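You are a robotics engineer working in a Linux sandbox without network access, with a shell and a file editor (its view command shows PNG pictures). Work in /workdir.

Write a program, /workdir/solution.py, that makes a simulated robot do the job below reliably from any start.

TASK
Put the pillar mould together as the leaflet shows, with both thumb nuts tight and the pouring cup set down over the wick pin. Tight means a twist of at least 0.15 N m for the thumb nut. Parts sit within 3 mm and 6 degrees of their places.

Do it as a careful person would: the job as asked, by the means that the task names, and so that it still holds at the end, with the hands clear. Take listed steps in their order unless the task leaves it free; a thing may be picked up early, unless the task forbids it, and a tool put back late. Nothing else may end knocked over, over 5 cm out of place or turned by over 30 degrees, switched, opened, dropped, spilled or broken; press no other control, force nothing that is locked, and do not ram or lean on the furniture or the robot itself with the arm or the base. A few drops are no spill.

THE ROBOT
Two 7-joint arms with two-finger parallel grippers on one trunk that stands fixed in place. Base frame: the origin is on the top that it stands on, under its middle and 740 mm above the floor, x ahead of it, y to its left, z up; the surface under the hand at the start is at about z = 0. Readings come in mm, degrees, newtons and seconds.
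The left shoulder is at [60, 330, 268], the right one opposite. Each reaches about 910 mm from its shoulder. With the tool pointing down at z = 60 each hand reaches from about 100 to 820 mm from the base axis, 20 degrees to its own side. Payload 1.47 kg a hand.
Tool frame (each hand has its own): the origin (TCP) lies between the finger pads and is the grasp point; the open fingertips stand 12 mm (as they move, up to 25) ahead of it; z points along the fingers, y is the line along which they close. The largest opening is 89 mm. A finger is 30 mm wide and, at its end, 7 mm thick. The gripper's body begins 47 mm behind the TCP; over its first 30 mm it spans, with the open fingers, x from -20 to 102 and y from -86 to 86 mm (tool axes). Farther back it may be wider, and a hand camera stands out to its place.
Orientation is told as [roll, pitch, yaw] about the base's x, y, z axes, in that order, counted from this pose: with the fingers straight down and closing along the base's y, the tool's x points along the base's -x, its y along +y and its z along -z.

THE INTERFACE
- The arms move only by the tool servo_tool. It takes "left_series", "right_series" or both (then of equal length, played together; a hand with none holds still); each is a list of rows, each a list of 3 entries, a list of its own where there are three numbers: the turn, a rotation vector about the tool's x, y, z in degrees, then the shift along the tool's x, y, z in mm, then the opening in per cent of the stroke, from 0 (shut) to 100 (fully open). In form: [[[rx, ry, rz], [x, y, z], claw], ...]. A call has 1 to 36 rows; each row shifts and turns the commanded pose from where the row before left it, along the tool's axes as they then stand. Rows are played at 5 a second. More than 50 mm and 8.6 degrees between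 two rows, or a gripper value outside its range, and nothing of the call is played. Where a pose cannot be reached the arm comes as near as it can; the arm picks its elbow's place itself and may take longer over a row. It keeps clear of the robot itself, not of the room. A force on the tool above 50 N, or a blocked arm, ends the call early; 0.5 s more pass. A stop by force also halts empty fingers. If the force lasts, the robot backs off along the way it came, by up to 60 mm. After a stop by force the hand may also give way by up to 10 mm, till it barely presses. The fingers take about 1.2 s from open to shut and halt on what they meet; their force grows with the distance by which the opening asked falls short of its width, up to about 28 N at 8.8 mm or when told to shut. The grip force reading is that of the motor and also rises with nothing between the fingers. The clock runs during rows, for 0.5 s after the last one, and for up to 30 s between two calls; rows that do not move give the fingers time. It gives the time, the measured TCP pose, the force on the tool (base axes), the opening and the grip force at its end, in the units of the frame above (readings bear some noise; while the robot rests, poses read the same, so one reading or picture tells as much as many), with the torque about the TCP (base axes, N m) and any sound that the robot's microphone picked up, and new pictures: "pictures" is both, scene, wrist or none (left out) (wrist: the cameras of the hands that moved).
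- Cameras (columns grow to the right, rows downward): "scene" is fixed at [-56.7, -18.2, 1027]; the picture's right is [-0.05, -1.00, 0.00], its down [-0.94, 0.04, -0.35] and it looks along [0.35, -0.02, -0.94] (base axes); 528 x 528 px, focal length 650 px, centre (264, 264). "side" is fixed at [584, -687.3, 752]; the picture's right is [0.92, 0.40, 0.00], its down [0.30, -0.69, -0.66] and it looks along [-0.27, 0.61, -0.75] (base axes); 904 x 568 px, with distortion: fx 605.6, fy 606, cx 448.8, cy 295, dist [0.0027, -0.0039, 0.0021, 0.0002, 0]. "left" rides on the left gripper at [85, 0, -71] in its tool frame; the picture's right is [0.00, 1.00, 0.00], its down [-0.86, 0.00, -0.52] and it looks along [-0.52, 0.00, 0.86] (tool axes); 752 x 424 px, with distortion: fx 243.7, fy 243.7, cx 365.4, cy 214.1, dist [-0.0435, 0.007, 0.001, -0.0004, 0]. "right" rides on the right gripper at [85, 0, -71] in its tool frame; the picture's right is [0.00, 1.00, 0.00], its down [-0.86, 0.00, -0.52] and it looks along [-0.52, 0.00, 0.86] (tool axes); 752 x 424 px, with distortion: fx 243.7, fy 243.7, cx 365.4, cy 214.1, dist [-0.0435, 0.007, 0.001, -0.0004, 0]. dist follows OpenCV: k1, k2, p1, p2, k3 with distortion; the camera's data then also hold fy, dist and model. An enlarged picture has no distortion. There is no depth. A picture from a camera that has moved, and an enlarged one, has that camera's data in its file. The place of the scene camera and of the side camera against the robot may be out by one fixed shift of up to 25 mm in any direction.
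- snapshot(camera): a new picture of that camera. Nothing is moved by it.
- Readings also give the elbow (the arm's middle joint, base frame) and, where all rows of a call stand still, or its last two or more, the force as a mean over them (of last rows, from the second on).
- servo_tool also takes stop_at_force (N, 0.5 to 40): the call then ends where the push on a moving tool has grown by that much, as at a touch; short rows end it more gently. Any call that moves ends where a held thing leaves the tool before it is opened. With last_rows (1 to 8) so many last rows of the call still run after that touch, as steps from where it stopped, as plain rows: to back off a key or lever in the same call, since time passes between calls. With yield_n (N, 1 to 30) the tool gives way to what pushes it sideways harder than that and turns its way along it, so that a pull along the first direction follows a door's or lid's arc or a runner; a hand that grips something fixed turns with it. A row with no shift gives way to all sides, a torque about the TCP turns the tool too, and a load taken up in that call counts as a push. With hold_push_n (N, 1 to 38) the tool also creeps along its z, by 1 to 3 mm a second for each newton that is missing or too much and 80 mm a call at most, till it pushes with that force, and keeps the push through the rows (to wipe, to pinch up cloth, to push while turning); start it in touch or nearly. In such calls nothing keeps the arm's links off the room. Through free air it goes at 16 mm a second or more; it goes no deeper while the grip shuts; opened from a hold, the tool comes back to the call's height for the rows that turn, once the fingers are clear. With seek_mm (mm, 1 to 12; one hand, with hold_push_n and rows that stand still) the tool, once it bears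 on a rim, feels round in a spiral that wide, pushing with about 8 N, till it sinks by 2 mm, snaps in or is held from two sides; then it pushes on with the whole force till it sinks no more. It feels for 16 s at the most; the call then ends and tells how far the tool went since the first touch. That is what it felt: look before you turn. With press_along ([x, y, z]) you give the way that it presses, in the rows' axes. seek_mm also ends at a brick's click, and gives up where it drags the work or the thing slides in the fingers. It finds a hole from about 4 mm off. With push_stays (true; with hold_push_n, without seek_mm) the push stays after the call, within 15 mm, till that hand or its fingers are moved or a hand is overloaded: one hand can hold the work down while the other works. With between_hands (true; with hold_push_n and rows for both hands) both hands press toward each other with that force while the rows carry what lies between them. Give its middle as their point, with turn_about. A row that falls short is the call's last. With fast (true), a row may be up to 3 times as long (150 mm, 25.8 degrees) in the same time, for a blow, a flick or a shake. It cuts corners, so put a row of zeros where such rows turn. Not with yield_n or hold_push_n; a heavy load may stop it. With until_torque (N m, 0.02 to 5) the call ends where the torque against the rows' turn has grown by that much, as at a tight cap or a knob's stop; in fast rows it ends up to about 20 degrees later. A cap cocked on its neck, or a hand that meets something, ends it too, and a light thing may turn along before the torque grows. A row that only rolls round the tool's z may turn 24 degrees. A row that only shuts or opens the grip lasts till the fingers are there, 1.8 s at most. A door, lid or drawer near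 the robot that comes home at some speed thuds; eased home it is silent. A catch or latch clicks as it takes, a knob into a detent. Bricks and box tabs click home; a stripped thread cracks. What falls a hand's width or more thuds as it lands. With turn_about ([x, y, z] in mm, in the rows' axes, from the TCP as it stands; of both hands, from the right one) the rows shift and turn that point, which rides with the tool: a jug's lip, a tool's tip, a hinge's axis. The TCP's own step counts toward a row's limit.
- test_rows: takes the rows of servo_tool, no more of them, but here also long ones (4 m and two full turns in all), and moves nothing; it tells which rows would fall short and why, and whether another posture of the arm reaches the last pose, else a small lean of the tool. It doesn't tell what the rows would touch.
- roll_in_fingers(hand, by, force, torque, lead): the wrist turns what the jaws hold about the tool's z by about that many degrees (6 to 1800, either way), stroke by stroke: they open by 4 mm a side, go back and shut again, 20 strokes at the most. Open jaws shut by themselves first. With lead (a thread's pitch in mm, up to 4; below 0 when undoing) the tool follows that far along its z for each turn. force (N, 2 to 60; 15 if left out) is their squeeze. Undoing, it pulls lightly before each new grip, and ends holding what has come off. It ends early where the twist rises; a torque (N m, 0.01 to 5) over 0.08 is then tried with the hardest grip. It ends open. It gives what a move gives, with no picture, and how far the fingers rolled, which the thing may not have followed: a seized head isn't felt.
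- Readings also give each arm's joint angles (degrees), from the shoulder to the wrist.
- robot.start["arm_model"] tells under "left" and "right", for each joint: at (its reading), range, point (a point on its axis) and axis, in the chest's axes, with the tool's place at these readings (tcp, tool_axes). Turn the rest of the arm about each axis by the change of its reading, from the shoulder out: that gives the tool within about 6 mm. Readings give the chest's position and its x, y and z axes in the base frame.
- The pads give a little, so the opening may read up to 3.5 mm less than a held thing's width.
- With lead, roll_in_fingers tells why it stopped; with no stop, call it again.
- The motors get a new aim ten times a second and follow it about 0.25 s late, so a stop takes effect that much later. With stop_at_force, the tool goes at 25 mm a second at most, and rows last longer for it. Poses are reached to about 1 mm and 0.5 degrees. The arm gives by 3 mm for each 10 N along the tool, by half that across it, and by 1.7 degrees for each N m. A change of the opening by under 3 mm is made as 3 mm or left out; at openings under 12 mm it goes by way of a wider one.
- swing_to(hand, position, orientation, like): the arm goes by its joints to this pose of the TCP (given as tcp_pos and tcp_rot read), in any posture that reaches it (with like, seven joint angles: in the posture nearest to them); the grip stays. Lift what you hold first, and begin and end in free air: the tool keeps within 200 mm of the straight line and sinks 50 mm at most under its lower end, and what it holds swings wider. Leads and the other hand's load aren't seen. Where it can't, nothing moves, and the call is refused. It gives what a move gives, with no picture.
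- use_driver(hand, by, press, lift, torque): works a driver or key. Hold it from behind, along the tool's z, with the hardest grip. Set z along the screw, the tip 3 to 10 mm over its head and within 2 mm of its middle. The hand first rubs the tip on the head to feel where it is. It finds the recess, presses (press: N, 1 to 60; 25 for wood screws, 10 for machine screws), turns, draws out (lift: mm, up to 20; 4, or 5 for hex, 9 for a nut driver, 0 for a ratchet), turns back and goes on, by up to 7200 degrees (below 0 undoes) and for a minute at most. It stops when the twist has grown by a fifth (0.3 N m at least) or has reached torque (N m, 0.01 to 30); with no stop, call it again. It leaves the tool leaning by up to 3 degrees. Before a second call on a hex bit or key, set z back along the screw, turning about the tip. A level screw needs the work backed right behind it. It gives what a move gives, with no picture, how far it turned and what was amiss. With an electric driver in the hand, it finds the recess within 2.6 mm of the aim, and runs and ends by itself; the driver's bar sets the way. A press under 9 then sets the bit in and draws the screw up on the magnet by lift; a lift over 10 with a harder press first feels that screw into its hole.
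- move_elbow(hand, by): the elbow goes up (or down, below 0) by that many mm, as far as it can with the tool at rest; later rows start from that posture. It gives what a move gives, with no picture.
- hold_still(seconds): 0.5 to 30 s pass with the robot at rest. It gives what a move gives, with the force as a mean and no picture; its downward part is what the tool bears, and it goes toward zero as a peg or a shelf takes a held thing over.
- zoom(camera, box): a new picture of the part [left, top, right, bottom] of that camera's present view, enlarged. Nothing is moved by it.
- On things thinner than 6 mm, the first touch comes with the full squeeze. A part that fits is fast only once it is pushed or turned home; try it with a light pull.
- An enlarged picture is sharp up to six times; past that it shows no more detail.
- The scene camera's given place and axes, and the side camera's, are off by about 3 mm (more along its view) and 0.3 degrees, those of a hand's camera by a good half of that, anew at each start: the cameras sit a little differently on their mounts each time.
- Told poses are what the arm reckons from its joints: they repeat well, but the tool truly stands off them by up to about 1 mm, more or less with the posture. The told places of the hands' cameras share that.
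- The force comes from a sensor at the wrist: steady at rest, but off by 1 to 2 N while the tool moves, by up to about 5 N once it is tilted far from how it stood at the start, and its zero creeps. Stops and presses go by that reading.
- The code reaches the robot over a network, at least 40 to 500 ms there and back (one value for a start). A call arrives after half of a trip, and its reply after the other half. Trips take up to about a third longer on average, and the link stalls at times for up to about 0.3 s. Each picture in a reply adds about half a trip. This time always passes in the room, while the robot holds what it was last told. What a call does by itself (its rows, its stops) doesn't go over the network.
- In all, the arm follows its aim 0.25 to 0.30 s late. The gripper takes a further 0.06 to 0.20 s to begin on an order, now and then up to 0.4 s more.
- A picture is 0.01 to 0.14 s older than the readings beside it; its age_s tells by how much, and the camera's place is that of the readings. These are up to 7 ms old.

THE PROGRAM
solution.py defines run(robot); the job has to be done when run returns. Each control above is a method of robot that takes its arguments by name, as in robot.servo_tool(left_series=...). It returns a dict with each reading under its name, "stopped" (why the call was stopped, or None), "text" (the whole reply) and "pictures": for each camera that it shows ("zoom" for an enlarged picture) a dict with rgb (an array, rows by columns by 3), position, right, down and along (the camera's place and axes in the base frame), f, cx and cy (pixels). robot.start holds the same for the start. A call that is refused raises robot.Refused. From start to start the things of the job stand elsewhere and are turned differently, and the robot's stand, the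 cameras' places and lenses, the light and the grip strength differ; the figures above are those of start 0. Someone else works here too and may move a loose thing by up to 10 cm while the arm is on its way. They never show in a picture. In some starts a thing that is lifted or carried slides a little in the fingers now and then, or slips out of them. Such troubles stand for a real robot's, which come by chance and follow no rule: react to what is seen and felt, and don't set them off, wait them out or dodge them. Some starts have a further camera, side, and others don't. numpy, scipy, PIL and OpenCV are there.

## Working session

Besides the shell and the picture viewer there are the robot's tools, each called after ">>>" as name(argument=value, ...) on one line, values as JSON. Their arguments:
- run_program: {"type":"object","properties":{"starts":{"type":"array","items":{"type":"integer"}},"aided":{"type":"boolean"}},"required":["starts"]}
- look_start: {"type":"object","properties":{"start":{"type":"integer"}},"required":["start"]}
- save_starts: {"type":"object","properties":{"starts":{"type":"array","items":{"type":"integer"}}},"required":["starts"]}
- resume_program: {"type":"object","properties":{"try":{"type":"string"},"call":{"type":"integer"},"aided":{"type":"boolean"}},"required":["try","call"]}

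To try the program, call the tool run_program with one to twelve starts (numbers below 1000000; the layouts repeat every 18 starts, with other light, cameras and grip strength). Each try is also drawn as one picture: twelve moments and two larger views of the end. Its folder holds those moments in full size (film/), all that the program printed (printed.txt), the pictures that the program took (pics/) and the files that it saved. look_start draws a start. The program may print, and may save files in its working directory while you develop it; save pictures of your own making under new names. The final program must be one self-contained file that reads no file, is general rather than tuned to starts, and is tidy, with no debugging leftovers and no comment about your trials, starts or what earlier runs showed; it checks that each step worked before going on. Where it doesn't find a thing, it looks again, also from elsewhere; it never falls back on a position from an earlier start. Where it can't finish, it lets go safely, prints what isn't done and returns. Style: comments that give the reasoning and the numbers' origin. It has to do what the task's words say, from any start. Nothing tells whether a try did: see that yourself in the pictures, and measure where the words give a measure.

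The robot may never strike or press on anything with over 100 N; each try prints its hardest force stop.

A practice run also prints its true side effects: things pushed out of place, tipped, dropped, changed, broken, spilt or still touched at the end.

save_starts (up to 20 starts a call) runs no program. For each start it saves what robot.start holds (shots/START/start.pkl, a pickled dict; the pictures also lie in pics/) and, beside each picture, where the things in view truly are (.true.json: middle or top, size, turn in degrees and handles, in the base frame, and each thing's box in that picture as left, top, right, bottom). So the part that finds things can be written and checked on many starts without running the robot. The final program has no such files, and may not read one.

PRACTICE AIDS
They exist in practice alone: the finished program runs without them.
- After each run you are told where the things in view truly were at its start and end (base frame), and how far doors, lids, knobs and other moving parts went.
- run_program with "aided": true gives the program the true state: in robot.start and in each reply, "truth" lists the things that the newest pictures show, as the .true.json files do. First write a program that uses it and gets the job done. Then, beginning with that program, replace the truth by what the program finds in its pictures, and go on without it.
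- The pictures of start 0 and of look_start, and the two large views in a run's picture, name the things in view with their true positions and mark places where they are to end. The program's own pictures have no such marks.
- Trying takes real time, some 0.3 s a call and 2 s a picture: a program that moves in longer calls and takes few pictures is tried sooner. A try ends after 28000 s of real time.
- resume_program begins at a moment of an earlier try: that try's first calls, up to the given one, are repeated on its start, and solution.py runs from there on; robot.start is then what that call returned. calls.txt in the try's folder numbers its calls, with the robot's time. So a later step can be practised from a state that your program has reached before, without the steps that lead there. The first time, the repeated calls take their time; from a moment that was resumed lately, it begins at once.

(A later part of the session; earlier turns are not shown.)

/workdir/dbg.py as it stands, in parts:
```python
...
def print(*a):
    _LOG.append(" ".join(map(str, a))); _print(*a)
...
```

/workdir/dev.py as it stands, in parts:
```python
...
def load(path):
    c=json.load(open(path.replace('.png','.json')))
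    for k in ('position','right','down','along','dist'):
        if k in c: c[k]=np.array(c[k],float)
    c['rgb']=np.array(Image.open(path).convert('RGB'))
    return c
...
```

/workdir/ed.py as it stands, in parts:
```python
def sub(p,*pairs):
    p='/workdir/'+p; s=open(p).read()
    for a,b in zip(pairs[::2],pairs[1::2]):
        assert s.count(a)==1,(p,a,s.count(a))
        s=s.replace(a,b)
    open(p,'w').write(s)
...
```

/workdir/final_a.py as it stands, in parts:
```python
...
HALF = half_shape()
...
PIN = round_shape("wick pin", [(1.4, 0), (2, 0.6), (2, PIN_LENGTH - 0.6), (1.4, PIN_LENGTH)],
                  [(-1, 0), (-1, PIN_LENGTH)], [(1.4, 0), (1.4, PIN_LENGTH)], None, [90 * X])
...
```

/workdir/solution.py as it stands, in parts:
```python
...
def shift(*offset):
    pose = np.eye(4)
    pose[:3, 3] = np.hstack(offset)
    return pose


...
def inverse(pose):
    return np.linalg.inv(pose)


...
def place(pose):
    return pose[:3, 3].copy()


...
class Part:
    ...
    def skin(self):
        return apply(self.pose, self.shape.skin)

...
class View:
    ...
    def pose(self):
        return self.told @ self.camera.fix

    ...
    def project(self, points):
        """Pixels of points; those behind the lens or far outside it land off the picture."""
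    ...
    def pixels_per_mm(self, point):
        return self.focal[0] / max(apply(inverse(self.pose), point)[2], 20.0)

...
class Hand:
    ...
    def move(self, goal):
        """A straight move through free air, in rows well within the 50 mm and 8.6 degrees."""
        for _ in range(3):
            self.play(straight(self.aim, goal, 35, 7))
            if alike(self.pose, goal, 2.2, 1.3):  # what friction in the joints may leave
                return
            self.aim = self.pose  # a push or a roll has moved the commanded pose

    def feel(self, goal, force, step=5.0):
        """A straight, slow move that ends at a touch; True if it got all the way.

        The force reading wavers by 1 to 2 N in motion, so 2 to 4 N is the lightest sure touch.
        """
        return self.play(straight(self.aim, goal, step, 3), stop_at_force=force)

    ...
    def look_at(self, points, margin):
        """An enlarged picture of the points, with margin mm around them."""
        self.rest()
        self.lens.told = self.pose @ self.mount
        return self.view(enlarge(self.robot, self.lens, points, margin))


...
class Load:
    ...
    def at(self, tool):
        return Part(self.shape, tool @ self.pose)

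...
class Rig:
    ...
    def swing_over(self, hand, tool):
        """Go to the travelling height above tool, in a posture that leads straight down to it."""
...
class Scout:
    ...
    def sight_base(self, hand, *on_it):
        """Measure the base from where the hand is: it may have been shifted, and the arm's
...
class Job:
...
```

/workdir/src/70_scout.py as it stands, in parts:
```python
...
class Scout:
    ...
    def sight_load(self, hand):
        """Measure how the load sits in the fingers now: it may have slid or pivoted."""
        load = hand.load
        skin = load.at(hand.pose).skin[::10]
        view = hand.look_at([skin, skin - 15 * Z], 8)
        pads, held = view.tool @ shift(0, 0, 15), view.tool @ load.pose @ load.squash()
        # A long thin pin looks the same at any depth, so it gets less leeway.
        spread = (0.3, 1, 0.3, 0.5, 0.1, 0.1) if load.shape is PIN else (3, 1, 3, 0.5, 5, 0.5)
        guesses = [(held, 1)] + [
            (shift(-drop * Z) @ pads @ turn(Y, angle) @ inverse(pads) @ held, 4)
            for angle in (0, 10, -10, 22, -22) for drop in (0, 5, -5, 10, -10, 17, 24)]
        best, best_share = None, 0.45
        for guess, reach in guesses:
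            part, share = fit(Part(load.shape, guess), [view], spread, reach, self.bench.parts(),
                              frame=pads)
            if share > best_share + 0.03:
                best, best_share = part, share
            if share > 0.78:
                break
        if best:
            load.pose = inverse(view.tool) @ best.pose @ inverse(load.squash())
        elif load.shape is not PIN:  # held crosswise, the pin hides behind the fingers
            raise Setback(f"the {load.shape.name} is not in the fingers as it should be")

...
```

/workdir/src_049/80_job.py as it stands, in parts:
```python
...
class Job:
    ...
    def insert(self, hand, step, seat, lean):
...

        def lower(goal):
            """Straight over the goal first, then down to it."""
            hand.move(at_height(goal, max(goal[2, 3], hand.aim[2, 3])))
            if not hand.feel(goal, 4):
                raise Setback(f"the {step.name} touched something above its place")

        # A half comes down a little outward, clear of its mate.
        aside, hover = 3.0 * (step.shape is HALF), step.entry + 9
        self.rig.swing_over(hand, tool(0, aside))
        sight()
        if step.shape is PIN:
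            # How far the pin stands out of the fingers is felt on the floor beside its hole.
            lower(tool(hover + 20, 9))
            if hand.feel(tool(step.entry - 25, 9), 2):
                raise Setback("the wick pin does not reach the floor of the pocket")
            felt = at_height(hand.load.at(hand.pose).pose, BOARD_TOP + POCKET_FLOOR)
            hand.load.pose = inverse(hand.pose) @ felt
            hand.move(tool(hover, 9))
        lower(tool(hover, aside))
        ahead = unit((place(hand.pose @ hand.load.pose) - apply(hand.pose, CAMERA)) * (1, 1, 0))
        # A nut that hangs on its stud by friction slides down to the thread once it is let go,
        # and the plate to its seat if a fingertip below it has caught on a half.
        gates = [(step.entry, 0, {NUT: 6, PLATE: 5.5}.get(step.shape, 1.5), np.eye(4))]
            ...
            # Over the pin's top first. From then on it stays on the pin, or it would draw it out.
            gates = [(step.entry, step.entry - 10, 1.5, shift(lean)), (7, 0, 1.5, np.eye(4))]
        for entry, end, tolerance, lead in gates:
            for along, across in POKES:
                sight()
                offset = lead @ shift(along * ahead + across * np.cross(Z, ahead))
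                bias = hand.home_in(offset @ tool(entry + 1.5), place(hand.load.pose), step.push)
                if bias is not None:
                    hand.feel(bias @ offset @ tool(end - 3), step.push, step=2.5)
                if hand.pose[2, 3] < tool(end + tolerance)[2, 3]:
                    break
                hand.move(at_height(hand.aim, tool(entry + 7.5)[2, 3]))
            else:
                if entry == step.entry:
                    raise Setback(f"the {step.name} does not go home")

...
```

View /workdir/v/f.png

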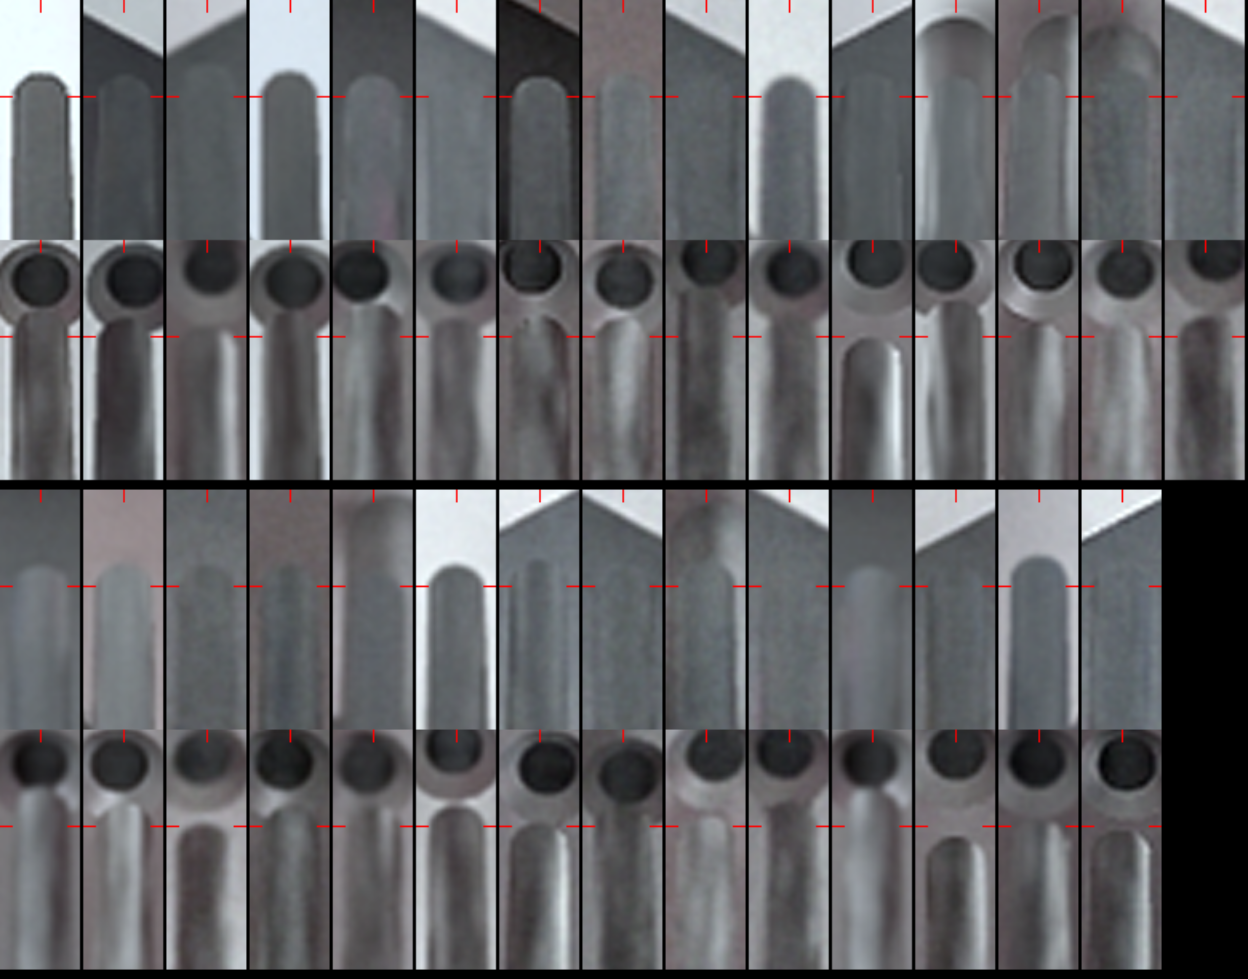

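```bash
cd /workdir && cat build.sh && cat > xp3.py <<'EOF'


# ======== practice only: how much does a floor touch pivot the pin ========
import pickle as _pk
def _insert3(self, hand, step, seat, lean):
    bench = self.bench; pose0 = hand.load.pose.copy(); tiles = []
    def tool(height, aside=0.0):
        t = bench.base.pose @ seat @ shift(0, 0, height) @ inverse(pose0)
        return shift(aside * t[:3, 1]) @ t
    def shot():
        v = hand.look_at([hand.load.at(hand.pose).skin[::10], hand.load.at(hand.pose).skin[::10] - 15 * Z], 8)
        p = v.tool @ pose0
        c = v.project(place(p)); k = 9 / v.pixels_per_mm(place(p))
        M = np.array([[k, 0, 25 - k * c[0]], [0, k, 60 - k * c[1]]])
        im = cv2.warpAffine(np.clip(v.rgb, 0, 255).astype(np.uint8), M, (50, 130), flags=cv2.INTER_CUBIC)
        im[60, :8] = im[60, -8:] = (255, 0, 0); tiles.append(im)
    self.rig.swing_over(hand, tool(0))
    self.scout.sight_base(hand)
    hand.feel(tool(44, 9), 4); hand.feel(tool(24, 9), 2); shot()
    for force, size in ((1.0, 1.0), (2, 1.0), (1.0, 2.5), (2, 5.0)):
        z0 = hand.pose[2, 3]
        hand.feel(tool(5, 9), force, step=size); p = place(hand.pose); f = hand.force
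        hand.move(tool(24, 9)); shot()
        print(force, size, (p - place(tool(15, 9))).round(1), f)
    cv2.imwrite("tiles.png", np.vstack(tiles)[..., ::-1])
    raise SystemExit
Job.insert = _insert3
def run(robot):
    try: Job(robot).run()
    except SystemExit: pass
EOF
./build.sh >/dev/null && cat xp3.py >> solution.py
```

```text
#!/bin/bash
cd /workdir
python3 - "$@" <<'PY'
import glob,sys
text="\n\n\n".join(open(f).read().strip("\n") for f in sorted(glob.glob("src/*.py")))+"\n"
for extra in sys.argv[1:]: text+=open(extra+".py").read()
open("solution.py","w").write(text); compile(text,"solution.py","exec"); print(len(text.splitlines()),"lines")
PY
```

>>> run_program(starts=[205,203,208,129,137,117], aided=true)

```text
start 205: the program ran to its end; ended at 130 s after 83 calls; force stops 0; side effects: pillar pin is still touched; picture: runs/055_start205/film.png
truly, at the start (base frame, mm): wick pin middle [413.0, 80.0, 75.0], turned -90.0 degrees; mould half middle [221.0, -116.0, 49.0], turned -45.0 degrees; mould half middle [230.0, 19.0, 49.0], turned -17.0 degrees; clamp collar middle [298.0, -290.0, 21.0], turned -90.0 degrees; top plate middle [403.0, -290.0, 21.0], turned -90.0 degrees; pouring cup middle [368.0, 150.0, 25.0], turned -46.0 degrees; thumb nut middle [506.0, -34.0, 16.0], turned 52.0 degrees; thumb nut middle [410.0, -403.0, 16.0], turned 47.0 degrees; pillar mould leaflet middle [640.0, -70.0, 133.0], turned -90.0 degrees; mould base middle [363.0, -70.0, 70.0], turned -90.0 degrees; grey work board middle [373.0, -70.0, 17.0], turned -90.0 degrees
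truly, at the end (base frame, mm): wick pin middle [354.0, -74.0, 99.0], turned -120.0 degrees; mould half middle [221.0, -116.0, 49.0], turned -45.0 degrees; mould half middle [230.0, 19.0, 49.0], turned -17.0 degrees; clamp collar middle [298.0, -290.0, 21.0], turned -90.0 degrees; top plate middle [403.0, -290.0, 21.0], turned -90.0 degrees; pouring cup middle [368.0, 150.0, 25.0], turned -46.0 degrees; thumb nut middle [506.0, -34.0, 16.0], turned 52.0 degrees; thumb nut middle [410.0, -403.0, 16.0], turned 47.0 degrees; mould base middle [363.0, -70.0, 70.0], turned -90.0 degrees; grey work board middle [373.0, -70.0, 17.0], turned -90.0 degrees; pillar mould leaflet middle [640.0, -70.0, 133.0], turned -90.0 degrees
1.0 1.0 [-0.3  0.2 -0.4] [-0.4  0.2  0.3]
2 1.0 [-0.  -0.1 -0.2] [-0.3 -0.2  0.5]
1.0 2.5 [-0.4  0.1 -0.2] [-0.5  0.1  0.6]
2 5.0 [ 0.3  0.  -0.4] [-0.1  0.   0.3]

start 203: the program ran to its end; ended at 121 s after 84 calls; force stops 0; side effects: pillar pin is still touched; picture: runs/055_start203/film.png
truly, at the start (base frame, mm): wick pin middle [413.0, 230.0, 75.0], turned -90.0 degrees; mould half middle [250.0, 39.0, 49.0], turned 99.0 degrees; mould half middle [240.0, 387.0, 49.0], turned -125.0 degrees; clamp collar middle [298.0, -140.0, 21.0], turned -90.0 degrees; top plate middle [403.0, -140.0, 21.0], turned -90.0 degrees; pouring cup middle [514.0, 359.0, 25.0], turned 116.0 degrees; thumb nut middle [442.0, 161.0, 16.0], turned -58.0 degrees; thumb nut middle [433.0, -249.0, 16.0], turned -17.0 degrees; pillar mould leaflet middle [650.0, 77.0, 133.0], turned -90.0 degrees; mould base middle [363.0, 80.0, 70.0], turned -90.0 degrees; grey work board middle [373.0, 80.0, 17.0], turned -90.0 degrees
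truly, at the end (base frame, mm): wick pin middle [357.0, 73.0, 98.0], turned -90.0 degrees; mould half middle [250.0, 39.0, 49.0], turned 99.0 degrees; mould half middle [240.0, 387.0, 49.0], turned -125.0 degrees; clamp collar middle [298.0, -140.0, 21.0], turned -90.0 degrees; top plate middle [403.0, -140.0, 21.0], turned -90.0 degrees; pouring cup middle [514.0, 359.0, 25.0], turned 116.0 degrees; thumb nut middle [442.0, 161.0, 16.0], turned -58.0 degrees; thumb nut middle [433.0, -249.0, 16.0], turned -17.0 degrees; mould base middle [363.0, 80.0, 70.0], turned -90.0 degrees; grey work board middle [373.0, 80.0, 17.0], turned -90.0 degrees; pillar mould leaflet middle [650.0, 77.0, 133.0], turned -90.0 degrees
1.0 1.0 [ 1.  -0.6  0.4] [ 0.  -0.3 -0.3]
2 1.0 [-0.1 -0.6  0.4] [ 0.1 -0.5 -0.2]
1.0 2.5 [0.2 0.2 0.2] [ 0.1 -0.3  0. ]
2 5.0 [ 0.1 -0.2  0.3] [ 0.1 -0.1 -0.3]

start 208: the program ran to its end; ended at 128 s after 83 calls; force stops 0; side effects: pillar pin is still touched; picture: runs/055_start208/film.png
truly, at the start (base frame, mm): wick pin middle [413.0, 180.0, 75.0], turned -90.0 degrees; mould half middle [234.0, 50.0, 20.0], turned 162.0 degrees; mould half middle [232.0, 174.0, 49.0], turned 127.0 degrees; clamp collar middle [298.0, -190.0, 21.0], turned -90.0 degrees; top plate middle [403.0, -190.0, 21.0], turned -90.0 degrees; pouring cup middle [382.0, 303.0, 25.0], turned -100.0 degrees; thumb nut middle [467.0, 35.0, 16.0], turned -167.0 degrees; thumb nut middle [351.0, -295.0, 16.0], turned -62.0 degrees; mould base middle [363.0, 30.0, 70.0], turned -90.0 degrees; grey work board middle [373.0, 30.0, 17.0], turned -90.0 degrees; pillar mould leaflet middle [650.0, 51.0, 133.0], turned -90.0 degrees
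truly, at the end (base frame, mm): wick pin middle [358.0, 23.0, 99.0], turned -120.0 degrees; mould half middle [234.0, 50.0, 20.0], turned 162.0 degrees; mould half middle [232.0, 174.0, 49.0], turned 127.0 degrees; clamp collar middle [298.0, -190.0, 21.0], turned -90.0 degrees; top plate middle [403.0, -190.0, 21.0], turned -90.0 degrees; pouring cup middle [382.0, 303.0, 25.0], turned -100.0 degrees; thumb nut middle [467.0, 35.0, 16.0], turned -167.0 degrees; thumb nut middle [351.0, -295.0, 16.0], turned -62.0 degrees; mould base middle [363.0, 30.0, 70.0], turned -90.0 degrees; grey work board middle [373.0, 30.0, 17.0], turned -90.0 degrees; pillar mould leaflet middle [650.0, 51.0, 133.0], turned -90.0 degrees
1.0 1.0 [-0.6  0.4  0.1] [-0.1 -0.2  0.2]
2 1.0 [-0.1 -0.5  0. ] [-0.2 -0.3  0.3]
1.0 2.5 [0.1 0.  0. ] [-0.1 -0.2  0.4]
2 5.0 [-0.2 -0.2 -0.2] [-0.2  0.   0.5]

start 129: the program ran to its end; ended at 118 s after 83 calls; force stops 0; side effects: pillar pin is still touched; picture: runs/055_start129/film.png
truly, at the start (base frame, mm): wick pin middle [413.0, 230.0, 75.0], turned -90.0 degrees; mould half middle [259.0, 242.0, 49.0], turned 48.0 degrees; mould half middle [250.0, 321.0, 49.0], turned -33.0 degrees; clamp collar middle [298.0, -140.0, 21.0], turned -90.0 degrees; top plate middle [403.0, -140.0, 21.0], turned -90.0 degrees; pouring cup middle [330.0, 325.0, 25.0], turned -125.0 degrees; thumb nut middle [499.0, -26.0, 16.0], turned 151.0 degrees; thumb nut middle [531.0, -190.0, 16.0], turned -22.0 degrees; mould base middle [363.0, 80.0, 70.0], turned -90.0 degrees; grey work board middle [373.0, 80.0, 17.0], turned -90.0 degrees; pillar mould leaflet middle [644.0, 102.0, 133.0], turned -91.0 degrees
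truly, at the end (base frame, mm): wick pin middle [371.0, 80.0, 99.0], turned -96.0 degrees; mould half middle [259.0, 242.0, 49.0], turned 48.0 degrees; mould half middle [250.0, 321.0, 49.0], turned -33.0 degrees; clamp collar middle [298.0, -140.0, 21.0], turned -90.0 degrees; top plate middle [403.0, -140.0, 21.0], turned -90.0 degrees; pouring cup middle [330.0, 325.0, 25.0], turned -125.0 degrees; thumb nut middle [499.0, -26.0, 16.0], turned 151.0 degrees; thumb nut middle [531.0, -190.0, 16.0], turned -22.0 degrees; mould base middle [363.0, 80.0, 70.0], turned -90.0 degrees; grey work board middle [373.0, 80.0, 17.0], turned -90.0 degrees; pillar mould leaflet middle [644.0, 102.0, 133.0], turned -91.0 degrees
1.0 1.0 [ 0.5  0.9 -0.7] [ 0.  -0.5  0.9]
2 1.0 [ 0.2 -0.2 -0.9] [-0.1 -0.5  0.9]
1.0 2.5 [-0.1 -0.1 -0.7] [-0.1 -0.4  0.9]
2 5.0 [ 0.3  0.4 -0.6] [-0.3 -0.6  0.9]

start 137: the program ran to its end; ended at 132 s after 85 calls; force stops 0; side effects: pillar pin is still touched; picture: runs/055_start137/film.png
truly, at the start (base frame, mm): wick pin middle [363.0, 180.0, 75.0], turned -90.0 degrees; mould half middle [193.0, 333.0, 49.0], turned -169.0 degrees; mould half middle [204.0, 236.0, 49.0], turned 120.0 degrees; clamp collar middle [248.0, -190.0, 21.0], turned -90.0 degrees; top plate middle [353.0, -190.0, 21.0], turned -90.0 degrees; pouring cup middle [436.0, 338.0, 25.0], turned 70.0 degrees; thumb nut middle [405.0, -110.0, 16.0], turned 71.0 degrees; thumb nut middle [410.0, -196.0, 16.0], turned 103.0 degrees; mould base middle [313.0, 30.0, 70.0], turned -90.0 degrees; pillar mould leaflet middle [596.0, 6.0, 133.0], turned -89.0 degrees; grey work board middle [323.0, 30.0, 17.0], turned -90.0 degrees
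truly, at the end (base frame, mm): wick pin middle [305.0, 35.0, 98.0], turned -120.0 degrees; mould half middle [193.0, 333.0, 49.0], turned -169.0 degrees; mould half middle [204.0, 236.0, 49.0], turned 120.0 degrees; clamp collar middle [248.0, -190.0, 21.0], turned -90.0 degrees; top plate middle [353.0, -190.0, 21.0], turned -90.0 degrees; pouring cup middle [436.0, 338.0, 25.0], turned 70.0 degrees; thumb nut middle [405.0, -110.0, 16.0], turned 71.0 degrees; thumb nut middle [410.0, -196.0, 16.0], turned 103.0 degrees; mould base middle [313.0, 30.0, 70.0], turned -90.0 degrees; grey work board middle [323.0, 30.0, 17.0], turned -90.0 degrees; pillar mould leaflet middle [596.0, 6.0, 133.0], turned -89.0 degrees
1.0 1.0 [ 0.8 -0.2  0.2] [0.  0.3 0.5]
2 1.0 [-0.2  0.4  0.1] [0.1 0.7 0.5]
1.0 2.5 [-0.  -0.1  0.1] [0.1 0.4 0.3]
2 5.0 [-0.2  0.   0. ] [0.1 0.7 0.9]

start 117: the program ran to its end; ended at 116 s after 83 calls; force stops 0; side effects: pillar pin is still touched; picture: runs/055_start117/film.png
truly, at the start (base frame, mm): wick pin middle [413.0, 180.0, 75.0], turned -90.0 degrees; mould half middle [257.0, 357.0, 49.0], turned 119.0 degrees; mould half middle [261.0, 266.0, 49.0], turned 99.0 degrees; clamp collar middle [298.0, -190.0, 21.0], turned -90.0 degrees; top plate middle [403.0, -190.0, 21.0], turned -90.0 degrees; pouring cup middle [460.0, 294.0, 25.0], turned -77.0 degrees; thumb nut middle [465.0, -61.0, 16.0], turned -84.0 degrees; thumb nut middle [465.0, -259.0, 16.0], turned 106.0 degrees; mould base middle [363.0, 30.0, 70.0], turned -90.0 degrees; grey work board middle [373.0, 30.0, 17.0], turned -90.0 degrees; pillar mould leaflet middle [646.0, 40.0, 133.0], turned -90.0 degrees
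truly, at the end (base frame, mm): wick pin middle [371.0, 25.0, 99.0], turned -120.0 degrees; mould half middle [257.0, 357.0, 49.0], turned 119.0 degrees; mould half middle [261.0, 266.0, 49.0], turned 99.0 degrees; clamp collar middle [298.0, -190.0, 21.0], turned -90.0 degrees; top plate middle [403.0, -190.0, 21.0], turned -90.0 degrees; pouring cup middle [460.0, 294.0, 25.0], turned -77.0 degrees; thumb nut middle [465.0, -61.0, 16.0], turned -84.0 degrees; thumb nut middle [465.0, -259.0, 16.0], turned 106.0 degrees; mould base middle [363.0, 30.0, 70.0], turned -90.0 degrees; grey work board middle [373.0, 30.0, 17.0], turned -90.0 degrees; pillar mould leaflet middle [646.0, 40.0, 133.0], turned -90.0 degrees
1.0 1.0 [1.  0.7 0.1] [-0.1 -0.2  0. ]
2 1.0 [-0.2 -0.2  0.3] [-0.1 -0.4  0.6]
1.0 2.5 [-0.3 -0.   0.2] [-0.1  0.   0.5]
2 5.0 [ 0.   0.2 -0. ] [-0.1  0.2  0.5]
```

```bash
cd /workdir && cp final_a.py solution.py; python3 - <<'EOF'
import cv2,glob,numpy as np
ims=[cv2.imread(f) for f in sorted(glob.glob('runs/055_*/tiles.png'))]
cv2.imwrite('v/f.png',cv2.resize(np.hstack([np.pad(i,((0,0),(0,3),(0,0))) for i in ims]),None,fx=1.5,fy=1.5))
EOF
```

```text
(no output)
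```

View /workdir/v/f.png

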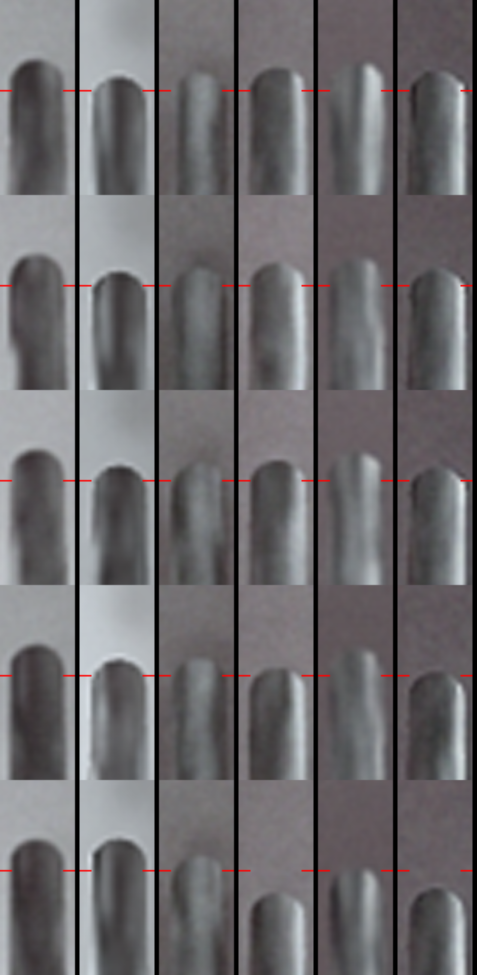

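```bash
cd /workdir && cat > e.py <<'EOF'
from ed import sub
sub('src/70_scout.py',
'''        # A long thin pin looks the same at any depth, so it gets less leeway.
        spread = (0.3, 1, 0.3, 0.5, 0.1, 0.1) if load.shape is PIN else (3, 1, 3, 0.5, 5, 0.5)
''',
'''        # A long thin pin looks much the same at any depth. So it gets less leeway, and a
        # later guess has to beat an earlier one by more.
        spread, margin = (((0.3, 1, 0.3, 0.5, 0.1, 0.1), 0.15) if load.shape is PIN
                          else ((3, 1, 3, 0.5, 5, 0.5), 0.03))
''',
'''        best, best_share = None, 0.45
''','''        best, to_beat = None, 0.48
''',
'''            if share > best_share + 0.03:
                best, best_share = part, share
''','''            if share > to_beat:
                best, to_beat = part, share + margin
''')
sub('src/80_job.py',
'''        aside, hover = 3.0 * (step.shape is HALF), step.entry + 9
''','''        aside, hover = 3.0 * (step.shape is HALF), step.entry + 9
        # In mm a row. A touch at more than 5 mm a second pivots the long pin in the fingers.
        pace = 1.0 if step.shape is PIN else 2.5
''',
'''            if hand.feel(tool(step.entry - 25, 9), 2):
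''','''            if hand.feel(tool(step.entry - 25, 9), 2, pace):
''',
'''tool(end - 3), step.push, step=2.5)''','''tool(end - 3), step.push, pace)''')
EOF
python3 e.py; grep -n -E "Setback|STAGING|NOTED|SHOV|slipped|left the tool" runs/053_start208/log.txt | sed -n '8,40p' | cut -c1-190
```

```text
39:   NOTED glimpse<find_plate top plate (402.97,-189.92,21.94) yaw 90.03 tilt 0.38 truth [([403.0, -190.0, 21.0], -90.0, 0)]
108:   STAGING mould half (234.71,50.68,19.87) yaw 162.04 tilt 89.93 -> left w50 c4.3 mould half (483.00,375.14,49.00) yaw -45.00 tilt 0.00 cpu 1
123:#139 t211 swing<swing_along L (302.0,97.6,231.3) (-0.2,33.7,89.9) F(-0.2,0.5,-0.2) Tz-0.01 w20.0 q[19, -41, 8, 158, 44, 55, -88] STOP  the held thing left the tool; the commanded pose is
125:Setback while trying to fit the second mould half: the mould half has slipped out of the fingers.
132:   NOTED recognise<survey clamp collar (298.03,-189.74,21.61) yaw -90.04 tilt 0.26 truth [([298.0, -190.0, 21.0], -90.0, 0)]
134:   NOTED recognise<survey pouring cup (383.00,303.14,24.49) yaw 0.01 tilt 0.16 truth [([382.0, 303.0, 25.0], -100.0, 0)]
136:   NOTED recognise<survey thumb nut (467.93,35.46,16.77) yaw 0.01 tilt 0.06 truth [([467.0, 35.0, 16.0], -167.0, 0), ([351.0, -295.0, 16.0], -62.0, 0)]
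143:   NOTED recognise<survey top plate (403.00,-189.71,21.98) yaw 89.99 tilt 0.12 truth [([403.0, -190.0, 21.0], -90.0, 0)]
145:   NOTED glimpse<find_coloured mould half (285.96,57.29,20.33) yaw 174.25 tilt 89.95 truth [([285.0, 57.0, 20.0], 174.0, 90), ([352.0, 30.0, 67.0], 90.0, 0)]
148:   NOTED glimpse<find_coloured thumb nut (350.89,-294.40,16.65) yaw -0.00 tilt 0.07 truth [([467.0, 35.0, 16.0], -167.0, 0), ([351.0, -295.0, 16.0], -62.0, 0)]
153:   STAGING mould half (285.96,57.29,20.33) yaw 174.25 tilt 89.95 -> none cpu 2
203:   NOTED examine<doubt mould half (285.11,56.44,19.86) yaw 174.28 tilt 90.11 truth [([285.0, 57.0, 20.0], 174.0, 90), ([352.0, 30.0, 67.0], 90.0, 0)]
204:   STAGING mould half (285.11,56.44,19.86) yaw 174.28 tilt 90.11 -> none cpu 2
268:   NOTED examine<doubt mould half (281.87,50.53,20.12) yaw 174.44 tilt 90.07 truth [([281.0, 51.0, 20.0], 174.0, 90), ([352.0, 30.0, 67.0], 90.0, 0)]
269:   STAGING mould half (281.87,50.53,20.12) yaw 174.44 tilt 90.07 -> none cpu 1
327:   NOTED examine<doubt mould half (280.43,46.38,19.98) yaw 174.79 tilt 90.08 truth [([280.0, 47.0, 20.0], 175.0, 90), ([352.0, 30.0, 67.0], 90.0, 0)]
328:   STAGING mould half (280.43,46.38,19.98) yaw 174.79 tilt 90.08 -> none cpu 1
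387:   NOTED examine<doubt mould half (279.51,43.13,20.05) yaw 175.02 tilt 90.08 truth [([279.0, 43.0, 20.0], 175.0, 90), ([352.0, 30.0, 67.0], 90.0, 0)]
388:   STAGING mould half (279.51,43.13,20.05) yaw 175.02 tilt 90.08 -> none cpu 1
451:   NOTED examine<doubt mould half (279.41,6.75,20.27) yaw -162.14 tilt 90.11 truth [([279.0, 7.0, 20.0], -162.0, 90), ([352.0, 30.0, 67.0], 90.0, 0)]
452:   STAGING mould half (279.41,6.75,20.27) yaw -162.14 tilt 90.11 -> right w50 c3.6 mould half (483.05,-314.86,49.00) yaw 0.00 tilt 0.00 cpu 2
478:Setback while trying to fit the second mould half: the second mould half does not come to lie so that it can be fitted.
484:   NOTED recognise<survey clamp collar (298.08,-189.68,21.69) yaw -90.03 tilt 0.49 truth [([298.0, -190.0, 21.0], -90.0, 0)]
486:   NOTED recognise<survey pouring cup (383.10,303.25,24.92) yaw 0.00 tilt 0.14 truth [([382.0, 303.0, 25.0], -100.0, 0)]
488:   NOTED recognise<survey thumb nut (467.99,35.84,17.06) yaw 0.04 tilt 0.08 truth [([467.0, 35.0, 16.0], -167.0, 0), ([351.0, -295.0, 16.0], -62.0, 0)]
491:   NOTED recognise<survey top plate (403.17,-189.77,22.06) yaw 90.00 tilt 0.16 truth [([403.0, -190.0, 21.0], -90.0, 0)]
496:   NOTED recognise<survey thumb nut (352.06,-293.92,16.00) yaw -0.02 tilt 0.18 truth [([467.0, 35.0, 16.0], -167.0, 0), ([351.0, -295.0, 16.0], -62.0, 0)]
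498:   NOTED recognise<survey mould half (483.25,-317.18,49.89) yaw 0.08 tilt 0.06 truth [([483.0, -318.0, 49.0], 0.0, 0), ([352.0, 30.0, 67.0], 90.0, 0)]
```

```bash
cd /workdir && python3 -c "
import cv2
im=cv2.imread('runs/055_start205/film.png'); cv2.imwrite('v/f.png',cv2.resize(im[600:,100:540],None,fx=1.6,fy=1.6,interpolation=cv2.INTER_CUBIC))"; python3 -c "
import json;j=json.load(open('shots/0/pics/000_scene.true.json')) if __import__('os').path.exists('shots/0/pics/000_scene.true.json') else None
print(str(j)[:700])"; ls shots/0 shots/0/pics | head -20
```

```text
{'time_s': 0.0, 'things': [{'name': 'wick pin', 'centre': [413.0, 80.0, 75.0], 'size': [4.0, 4.0, 125.0], 'yaw': -90.0, 'tilt': 0, 'foot_top_z': [12.0, 137.0], 'box': [182, 184, 192, 215]}, {'name': 'mould half', 'centre': [295.0, 269.0, 49.0], 'size': [56.0, 22.0, 80.0], 'yaw': 142.0, 'tilt': 0, 'foot_top_z': [9.0, 89.0], 'box': [49, 257, 95, 305]}, {'name': 'mould half', 'centre': [234.0, -104.0, 49.0], 'size': [56.0, 22.0, 80.0], 'yaw': -166.0, 'tilt': 0, 'foot_top_z': [9.0, 89.0], 'box': [293, 284, 320, 333]}, {'name': 'clamp collar', 'centre': [298.0, -290.0, 21.0], 'size': [136.0, 56.0, 8.0], 'yaw': -90.0, 'tilt': 0, 'foot_top_z': [17.0, 25.0], 'box': [372, 253, 457, 289]}, {'name': 't
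shots/0:
pics
start.pkl

shots/0/pics:
000_left.json
000_left.png
000_left.true.json
000_right.json
000_right.png
000_right.true.json
000_scene.json
000_scene.png
000_scene.true.json
000_side.json
000_side.png
000_side.true.json
```

View /workdir/v/f.png

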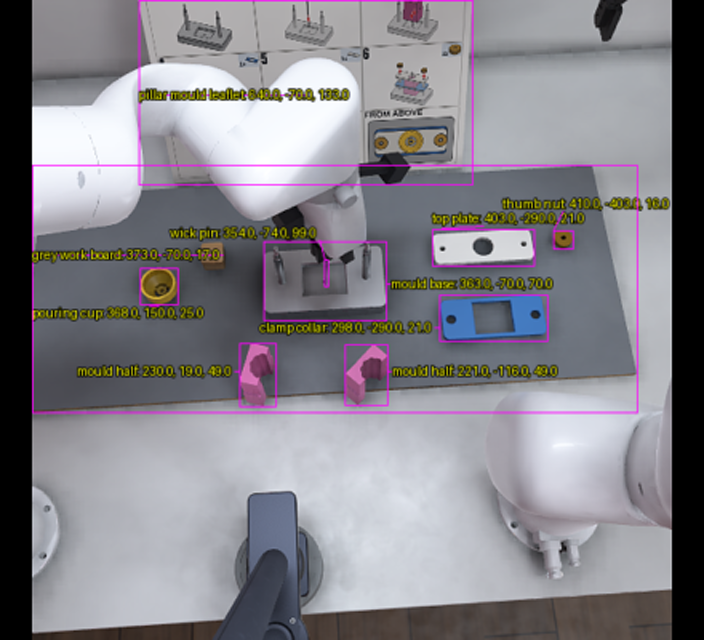

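```bash
cd /workdir && ./D '{"wick pin":1}' 0.3 1
```

```text
2732 lines
```

>>> run_program(starts=[66,67,68,69,70], aided=true)

```text
start 66: the program ran to its end; ended at 475 s after 297 calls; force stops 0; side effects: none; picture: runs/056_start66/film.png
truly, at the start (base frame, mm): wick pin middle [413.0, 230.0, 75.0], turned -90.0 degrees; mould half middle [270.0, 27.0, 49.0], turned 123.0 degrees; mould half middle [253.0, 205.0, 49.0], turned 62.0 degrees; clamp collar middle [298.0, -140.0, 21.0], turned -90.0 degrees; top plate middle [403.0, -140.0, 21.0], turned -90.0 degrees; pouring cup middle [478.0, 404.0, 25.0], turned 75.0 degrees; thumb nut middle [461.0, 31.0, 16.0], turned -3.0 degrees; thumb nut middle [331.0, -247.0, 16.0], turned 114.0 degrees; mould base middle [363.0, 80.0, 70.0], turned -90.0 degrees; grey work board middle [373.0, 80.0, 17.0], turned -90.0 degrees; pillar mould leaflet middle [640.0, 80.0, 133.0], turned -90.0 degrees
truly, at the end (base frame, mm): wick pin middle [363.0, 80.0, 75.0], turned -18.0 degrees; mould half middle [270.0, 27.0, 49.0], turned 123.0 degrees; mould half middle [253.0, 205.0, 49.0], turned 62.0 degrees; clamp collar middle [298.0, -140.0, 21.0], turned -90.0 degrees; top plate middle [403.0, -140.0, 21.0], turned -90.0 degrees; pouring cup middle [478.0, 404.0, 25.0], turned 75.0 degrees; thumb nut middle [461.0, 31.0, 16.0], turned -3.0 degrees; thumb nut middle [331.0, -247.0, 16.0], turned 114.0 degrees
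DROP wick pin at [408. 214. 295.]
Setback while trying to fit the wick pin: the wick pin has slipped out of the fingers.
Setback while trying to fit the wick pin: the wick pin has slipped out of the fingers.
The mould is put together, both nuts are tight and the cup is on.
cpu 68 pictures 99 calls 297

start 67: the program ran to its end; ended at 307 s after 191 calls; force stops 0; side effects: none; picture: runs/056_start67/film.png
truly, at the start (base frame, mm): wick pin middle [413.0, 30.0, 75.0], turned -90.0 degrees; mould half middle [250.0, 44.0, 49.0], turned -134.0 degrees; mould half middle [261.0, -30.0, 49.0], turned 138.0 degrees; clamp collar middle [298.0, -340.0, 21.0], turned -90.0 degrees; top plate middle [403.0, -340.0, 21.0], turned -90.0 degrees; pouring cup middle [356.0, 197.0, 25.0], turned -131.0 degrees; thumb nut middle [514.0, -170.0, 16.0], turned -23.0 degrees; thumb nut middle [531.0, -376.0, 16.0], turned 132.0 degrees; pillar mould leaflet middle [640.0, -120.0, 133.0], turned -90.0 degrees; mould base middle [363.0, -120.0, 70.0], turned -90.0 degrees; grey work board middle [373.0, -120.0, 17.0], turned -90.0 degrees
truly, at the end (base frame, mm): wick pin middle [363.0, -122.0, 75.0], turned 99.0 degrees; mould half middle [250.0, 44.0, 49.0], turned -134.0 degrees; mould half middle [261.0, -30.0, 49.0], turned 138.0 degrees; clamp collar middle [298.0, -340.0, 21.0], turned -90.0 degrees; top plate middle [403.0, -340.0, 21.0], turned -90.0 degrees; pouring cup middle [356.0, 197.0, 25.0], turned -131.0 degrees; thumb nut middle [514.0, -170.0, 16.0], turned -23.0 degrees; thumb nut middle [531.0, -376.0, 16.0], turned 132.0 degrees
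DROP wick pin at [391. -38. 295.]
Setback while trying to fit the wick pin: the wick pin has slipped out of the fingers.
The mould is put together, both nuts are tight and the cup is on.
cpu 46 pictures 71 calls 191

start 68: the program ran to its end; ended at 182 s after 123 calls; force stops 0; side effects: none; picture: runs/056_start68/film.png
truly, at the start (base frame, mm): wick pin middle [363.0, 230.0, 75.0], turned -90.0 degrees; mould half middle [185.0, 273.0, 49.0], turned -46.0 degrees; mould half middle [167.0, 145.0, 49.0], turned -90.0 degrees; clamp collar middle [248.0, -140.0, 21.0], turned -90.0 degrees; top plate middle [353.0, -140.0, 21.0], turned -90.0 degrees; pouring cup middle [374.0, 393.0, 25.0], turned -141.0 degrees; thumb nut middle [412.0, 14.0, 16.0], turned -101.0 degrees; thumb nut middle [434.0, -247.0, 16.0], turned -142.0 degrees; pillar mould leaflet middle [595.0, 104.0, 133.0], turned -89.0 degrees; mould base middle [313.0, 80.0, 70.0], turned -90.0 degrees; grey work board middle [323.0, 80.0, 17.0], turned -90.0 degrees
truly, at the end (base frame, mm): wick pin middle [313.0, 80.0, 75.0], turned -104.0 degrees; mould half middle [185.0, 273.0, 49.0], turned -46.0 degrees; mould half middle [167.0, 145.0, 49.0], turned -90.0 degrees; clamp collar middle [248.0, -140.0, 21.0], turned -90.0 degrees; top plate middle [353.0, -140.0, 21.0], turned -90.0 degrees; pouring cup middle [374.0, 393.0, 25.0], turned -141.0 degrees; thumb nut middle [412.0, 14.0, 16.0], turned -101.0 degrees; thumb nut middle [434.0, -247.0, 16.0], turned -142.0 degrees
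Setback while trying to fit the wick pin: the wick pin has slipped out of the fingers.
The mould is put together, both nuts are tight and the cup is on.
cpu 18 pictures 47 calls 123

start 69: the program ran to its end; ended at 5279 s after 2567 calls; force stops 0; side effects: none; picture: runs/056_start69/film.png
truly, at the start (base frame, mm): wick pin middle [363.0, 230.0, 75.0], turned -90.0 degrees; mould half middle [182.0, -72.0, 49.0], turned -128.0 degrees; mould half middle [149.0, 13.0, 17.0], turned -15.0 degrees; clamp collar middle [248.0, -140.0, 21.0], turned -90.0 degrees; top plate middle [353.0, -140.0, 21.0], turned -90.0 degrees; pouring cup middle [425.0, 397.0, 25.0], turned 158.0 degrees; thumb nut middle [436.0, -7.0, 16.0], turned 72.0 degrees; thumb nut middle [467.0, -246.0, 16.0], turned -60.0 degrees; pillar mould leaflet middle [590.0, 80.0, 133.0], turned -90.0 degrees; mould base middle [313.0, 80.0, 70.0], turned -90.0 degrees; grey work board middle [323.0, 80.0, 17.0], turned -90.0 degrees
truly, at the end (base frame, mm): wick pin middle [433.0, 185.0, 11.0], turned -3.0 degrees; mould half middle [183.0, -72.0, 49.0], turned -128.0 degrees; mould half middle [148.0, 14.0, 17.0], turned -16.0 degrees; clamp collar middle [249.0, -140.0, 21.0], turned -90.0 degrees; top plate middle [354.0, -140.0, 21.0], turned -90.0 degrees; pouring cup middle [426.0, 397.0, 25.0], turned 158.0 degrees; thumb nut middle [437.0, -7.0, 16.0], turned 72.0 degrees; thumb nut middle [468.0, -246.0, 16.0], turned -60.0 degrees
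DROP wick pin at [338.  81. 295.]
Setback while trying to fit the wick pin: the wick pin is not on its seat.
Setback while trying to fit the wick pin: the wick pin does not come to lie so that it can be fitted.
Setback while trying to fit the wick pin: the wick pin does not come to lie so that it can be fitted.
Setback while trying to fit the wick pin: the wick pin does not come to lie so that it can be fitted.
Setback while trying to fit the wick pin: the wick pin does not come to lie so that it can be fitted.
Setback while trying to fit the wick pin: the wick pin does not come to lie so that it can be fitted.
Setback while trying to fit the wick pin: the wick pin has slipped out of the fingers.
Setback while trying to fit the wick pin: the wick pin does not come to lie so that it can be fitted.
Setback while trying to fit the wick pin: the wick pin does not come to lie so that it can be fitted.
Setback while trying to fit the wick pin: the wick pin does not come to lie so that it can be fitted.
Setback while trying to fit the wick pin: the wick pin does not come to lie so that it can be fitted.
Setback while trying to fit the wick pin: the wick pin does not come to lie so that it can be fitted.
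Setback while trying to fit the wick pin: the wick pin does not come to lie so that it can be fitted.
Setback while trying to fit the wick pin: the wick pin does not come to lie so that it can be fitted.
Setback while trying to fit the wick pin: the wick pin does not come to lie so that it can be fitted.
Setback while trying to fit the wick pin: the wick pin does not come to lie so that it can be fitted.
Setback while trying to fit the wick pin: the wick pin does not come to lie so that it can be fitted.
Giving up: too many setbacks. Not done: fit the wick pin, fit the first mould half, fit the second mould half, fit the clamp collar, fit the top plate, fit the first thumb nut, tighten the first thumb nut, fit the second thumb nut, tighten the second thumb nut, fit the pouring cup, check the wick pin.
cpu 874 pictures 460 calls 2567

start 70: the program ran to its end; ended at 3309 s after 1660 calls; force stops 0; side effects: none; picture: runs/056_start70/film.png
truly, at the start (base frame, mm): wick pin middle [363.0, 130.0, 75.0], turned -90.0 degrees; mould half middle [205.0, 46.0, 49.0], turned 154.0 degrees; mould half middle [186.0, 189.0, 49.0], turned -45.0 degrees; clamp collar middle [248.0, -240.0, 21.0], turned -90.0 degrees; top plate middle [353.0, -240.0, 21.0], turned -90.0 degrees; pouring cup middle [410.0, 225.0, 25.0], turned -105.0 degrees; thumb nut middle [447.0, -15.0, 16.0], turned 105.0 degrees; thumb nut middle [471.0, -273.0, 16.0], turned 17.0 degrees; mould base middle [313.0, -20.0, 70.0], turned -90.0 degrees; pillar mould leaflet middle [601.0, -59.0, 133.0], turned -90.0 degrees; grey work board middle [323.0, -20.0, 17.0], turned -90.0 degrees
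truly, at the end (base frame, mm): wick pin middle [433.0, -95.0, 11.0], turned -133.0 degrees; mould half middle [205.0, 46.0, 49.0], turned 154.0 degrees; mould half middle [186.0, 189.0, 49.0], turned -45.0 degrees; clamp collar middle [248.0, -240.0, 21.0], turned -90.0 degrees; top plate middle [353.0, -240.0, 21.0], turned -90.0 degrees; pouring cup middle [410.0, 225.0, 25.0], turned -105.0 degrees; thumb nut middle [447.0, -15.0, 16.0], turned 105.0 degrees; thumb nut middle [471.0, -273.0, 16.0], turned 17.0 degrees
DROP wick pin at [355. 104. 296.]
Setback while trying to fit the wick pin: the wick pin has slipped out of the fingers.
Setback while trying to fit the wick pin: the wick pin is not where it was.
Setback while trying to fit the wick pin: the wick pin does not come to lie so that it can be fitted.
Setback while trying to fit the wick pin: the wick pin does not come to lie so that it can be fitted.
Setback while trying to fit the wick pin: the wick pin is not where it was.
Setback while trying to fit the wick pin: the wick pin is not where it was.
Setback while trying to fit the wick pin: the wick pin is not to be found.
Setback while trying to fit the wick pin: no hand gets at the wick pin.
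Setback while trying to fit the wick pin: the wick pin is not to be found.
Setback while trying to fit the wick pin: no hand gets at the wick pin.
Setback while trying to fit the wick pin: the wick pin is not where it was.
Giving up: the wick pin is not to be found. Not done: fit the wick pin, fit the first mould half, fit the second mould half, fit the clamp collar, fit the top plate, fit the first thumb nut, tighten the first thumb nut, fit the second thumb nut, tighten the second thumb nut, fit the pouring cup, check the wick pin.
cpu 666 pictures 565 calls 1659
```

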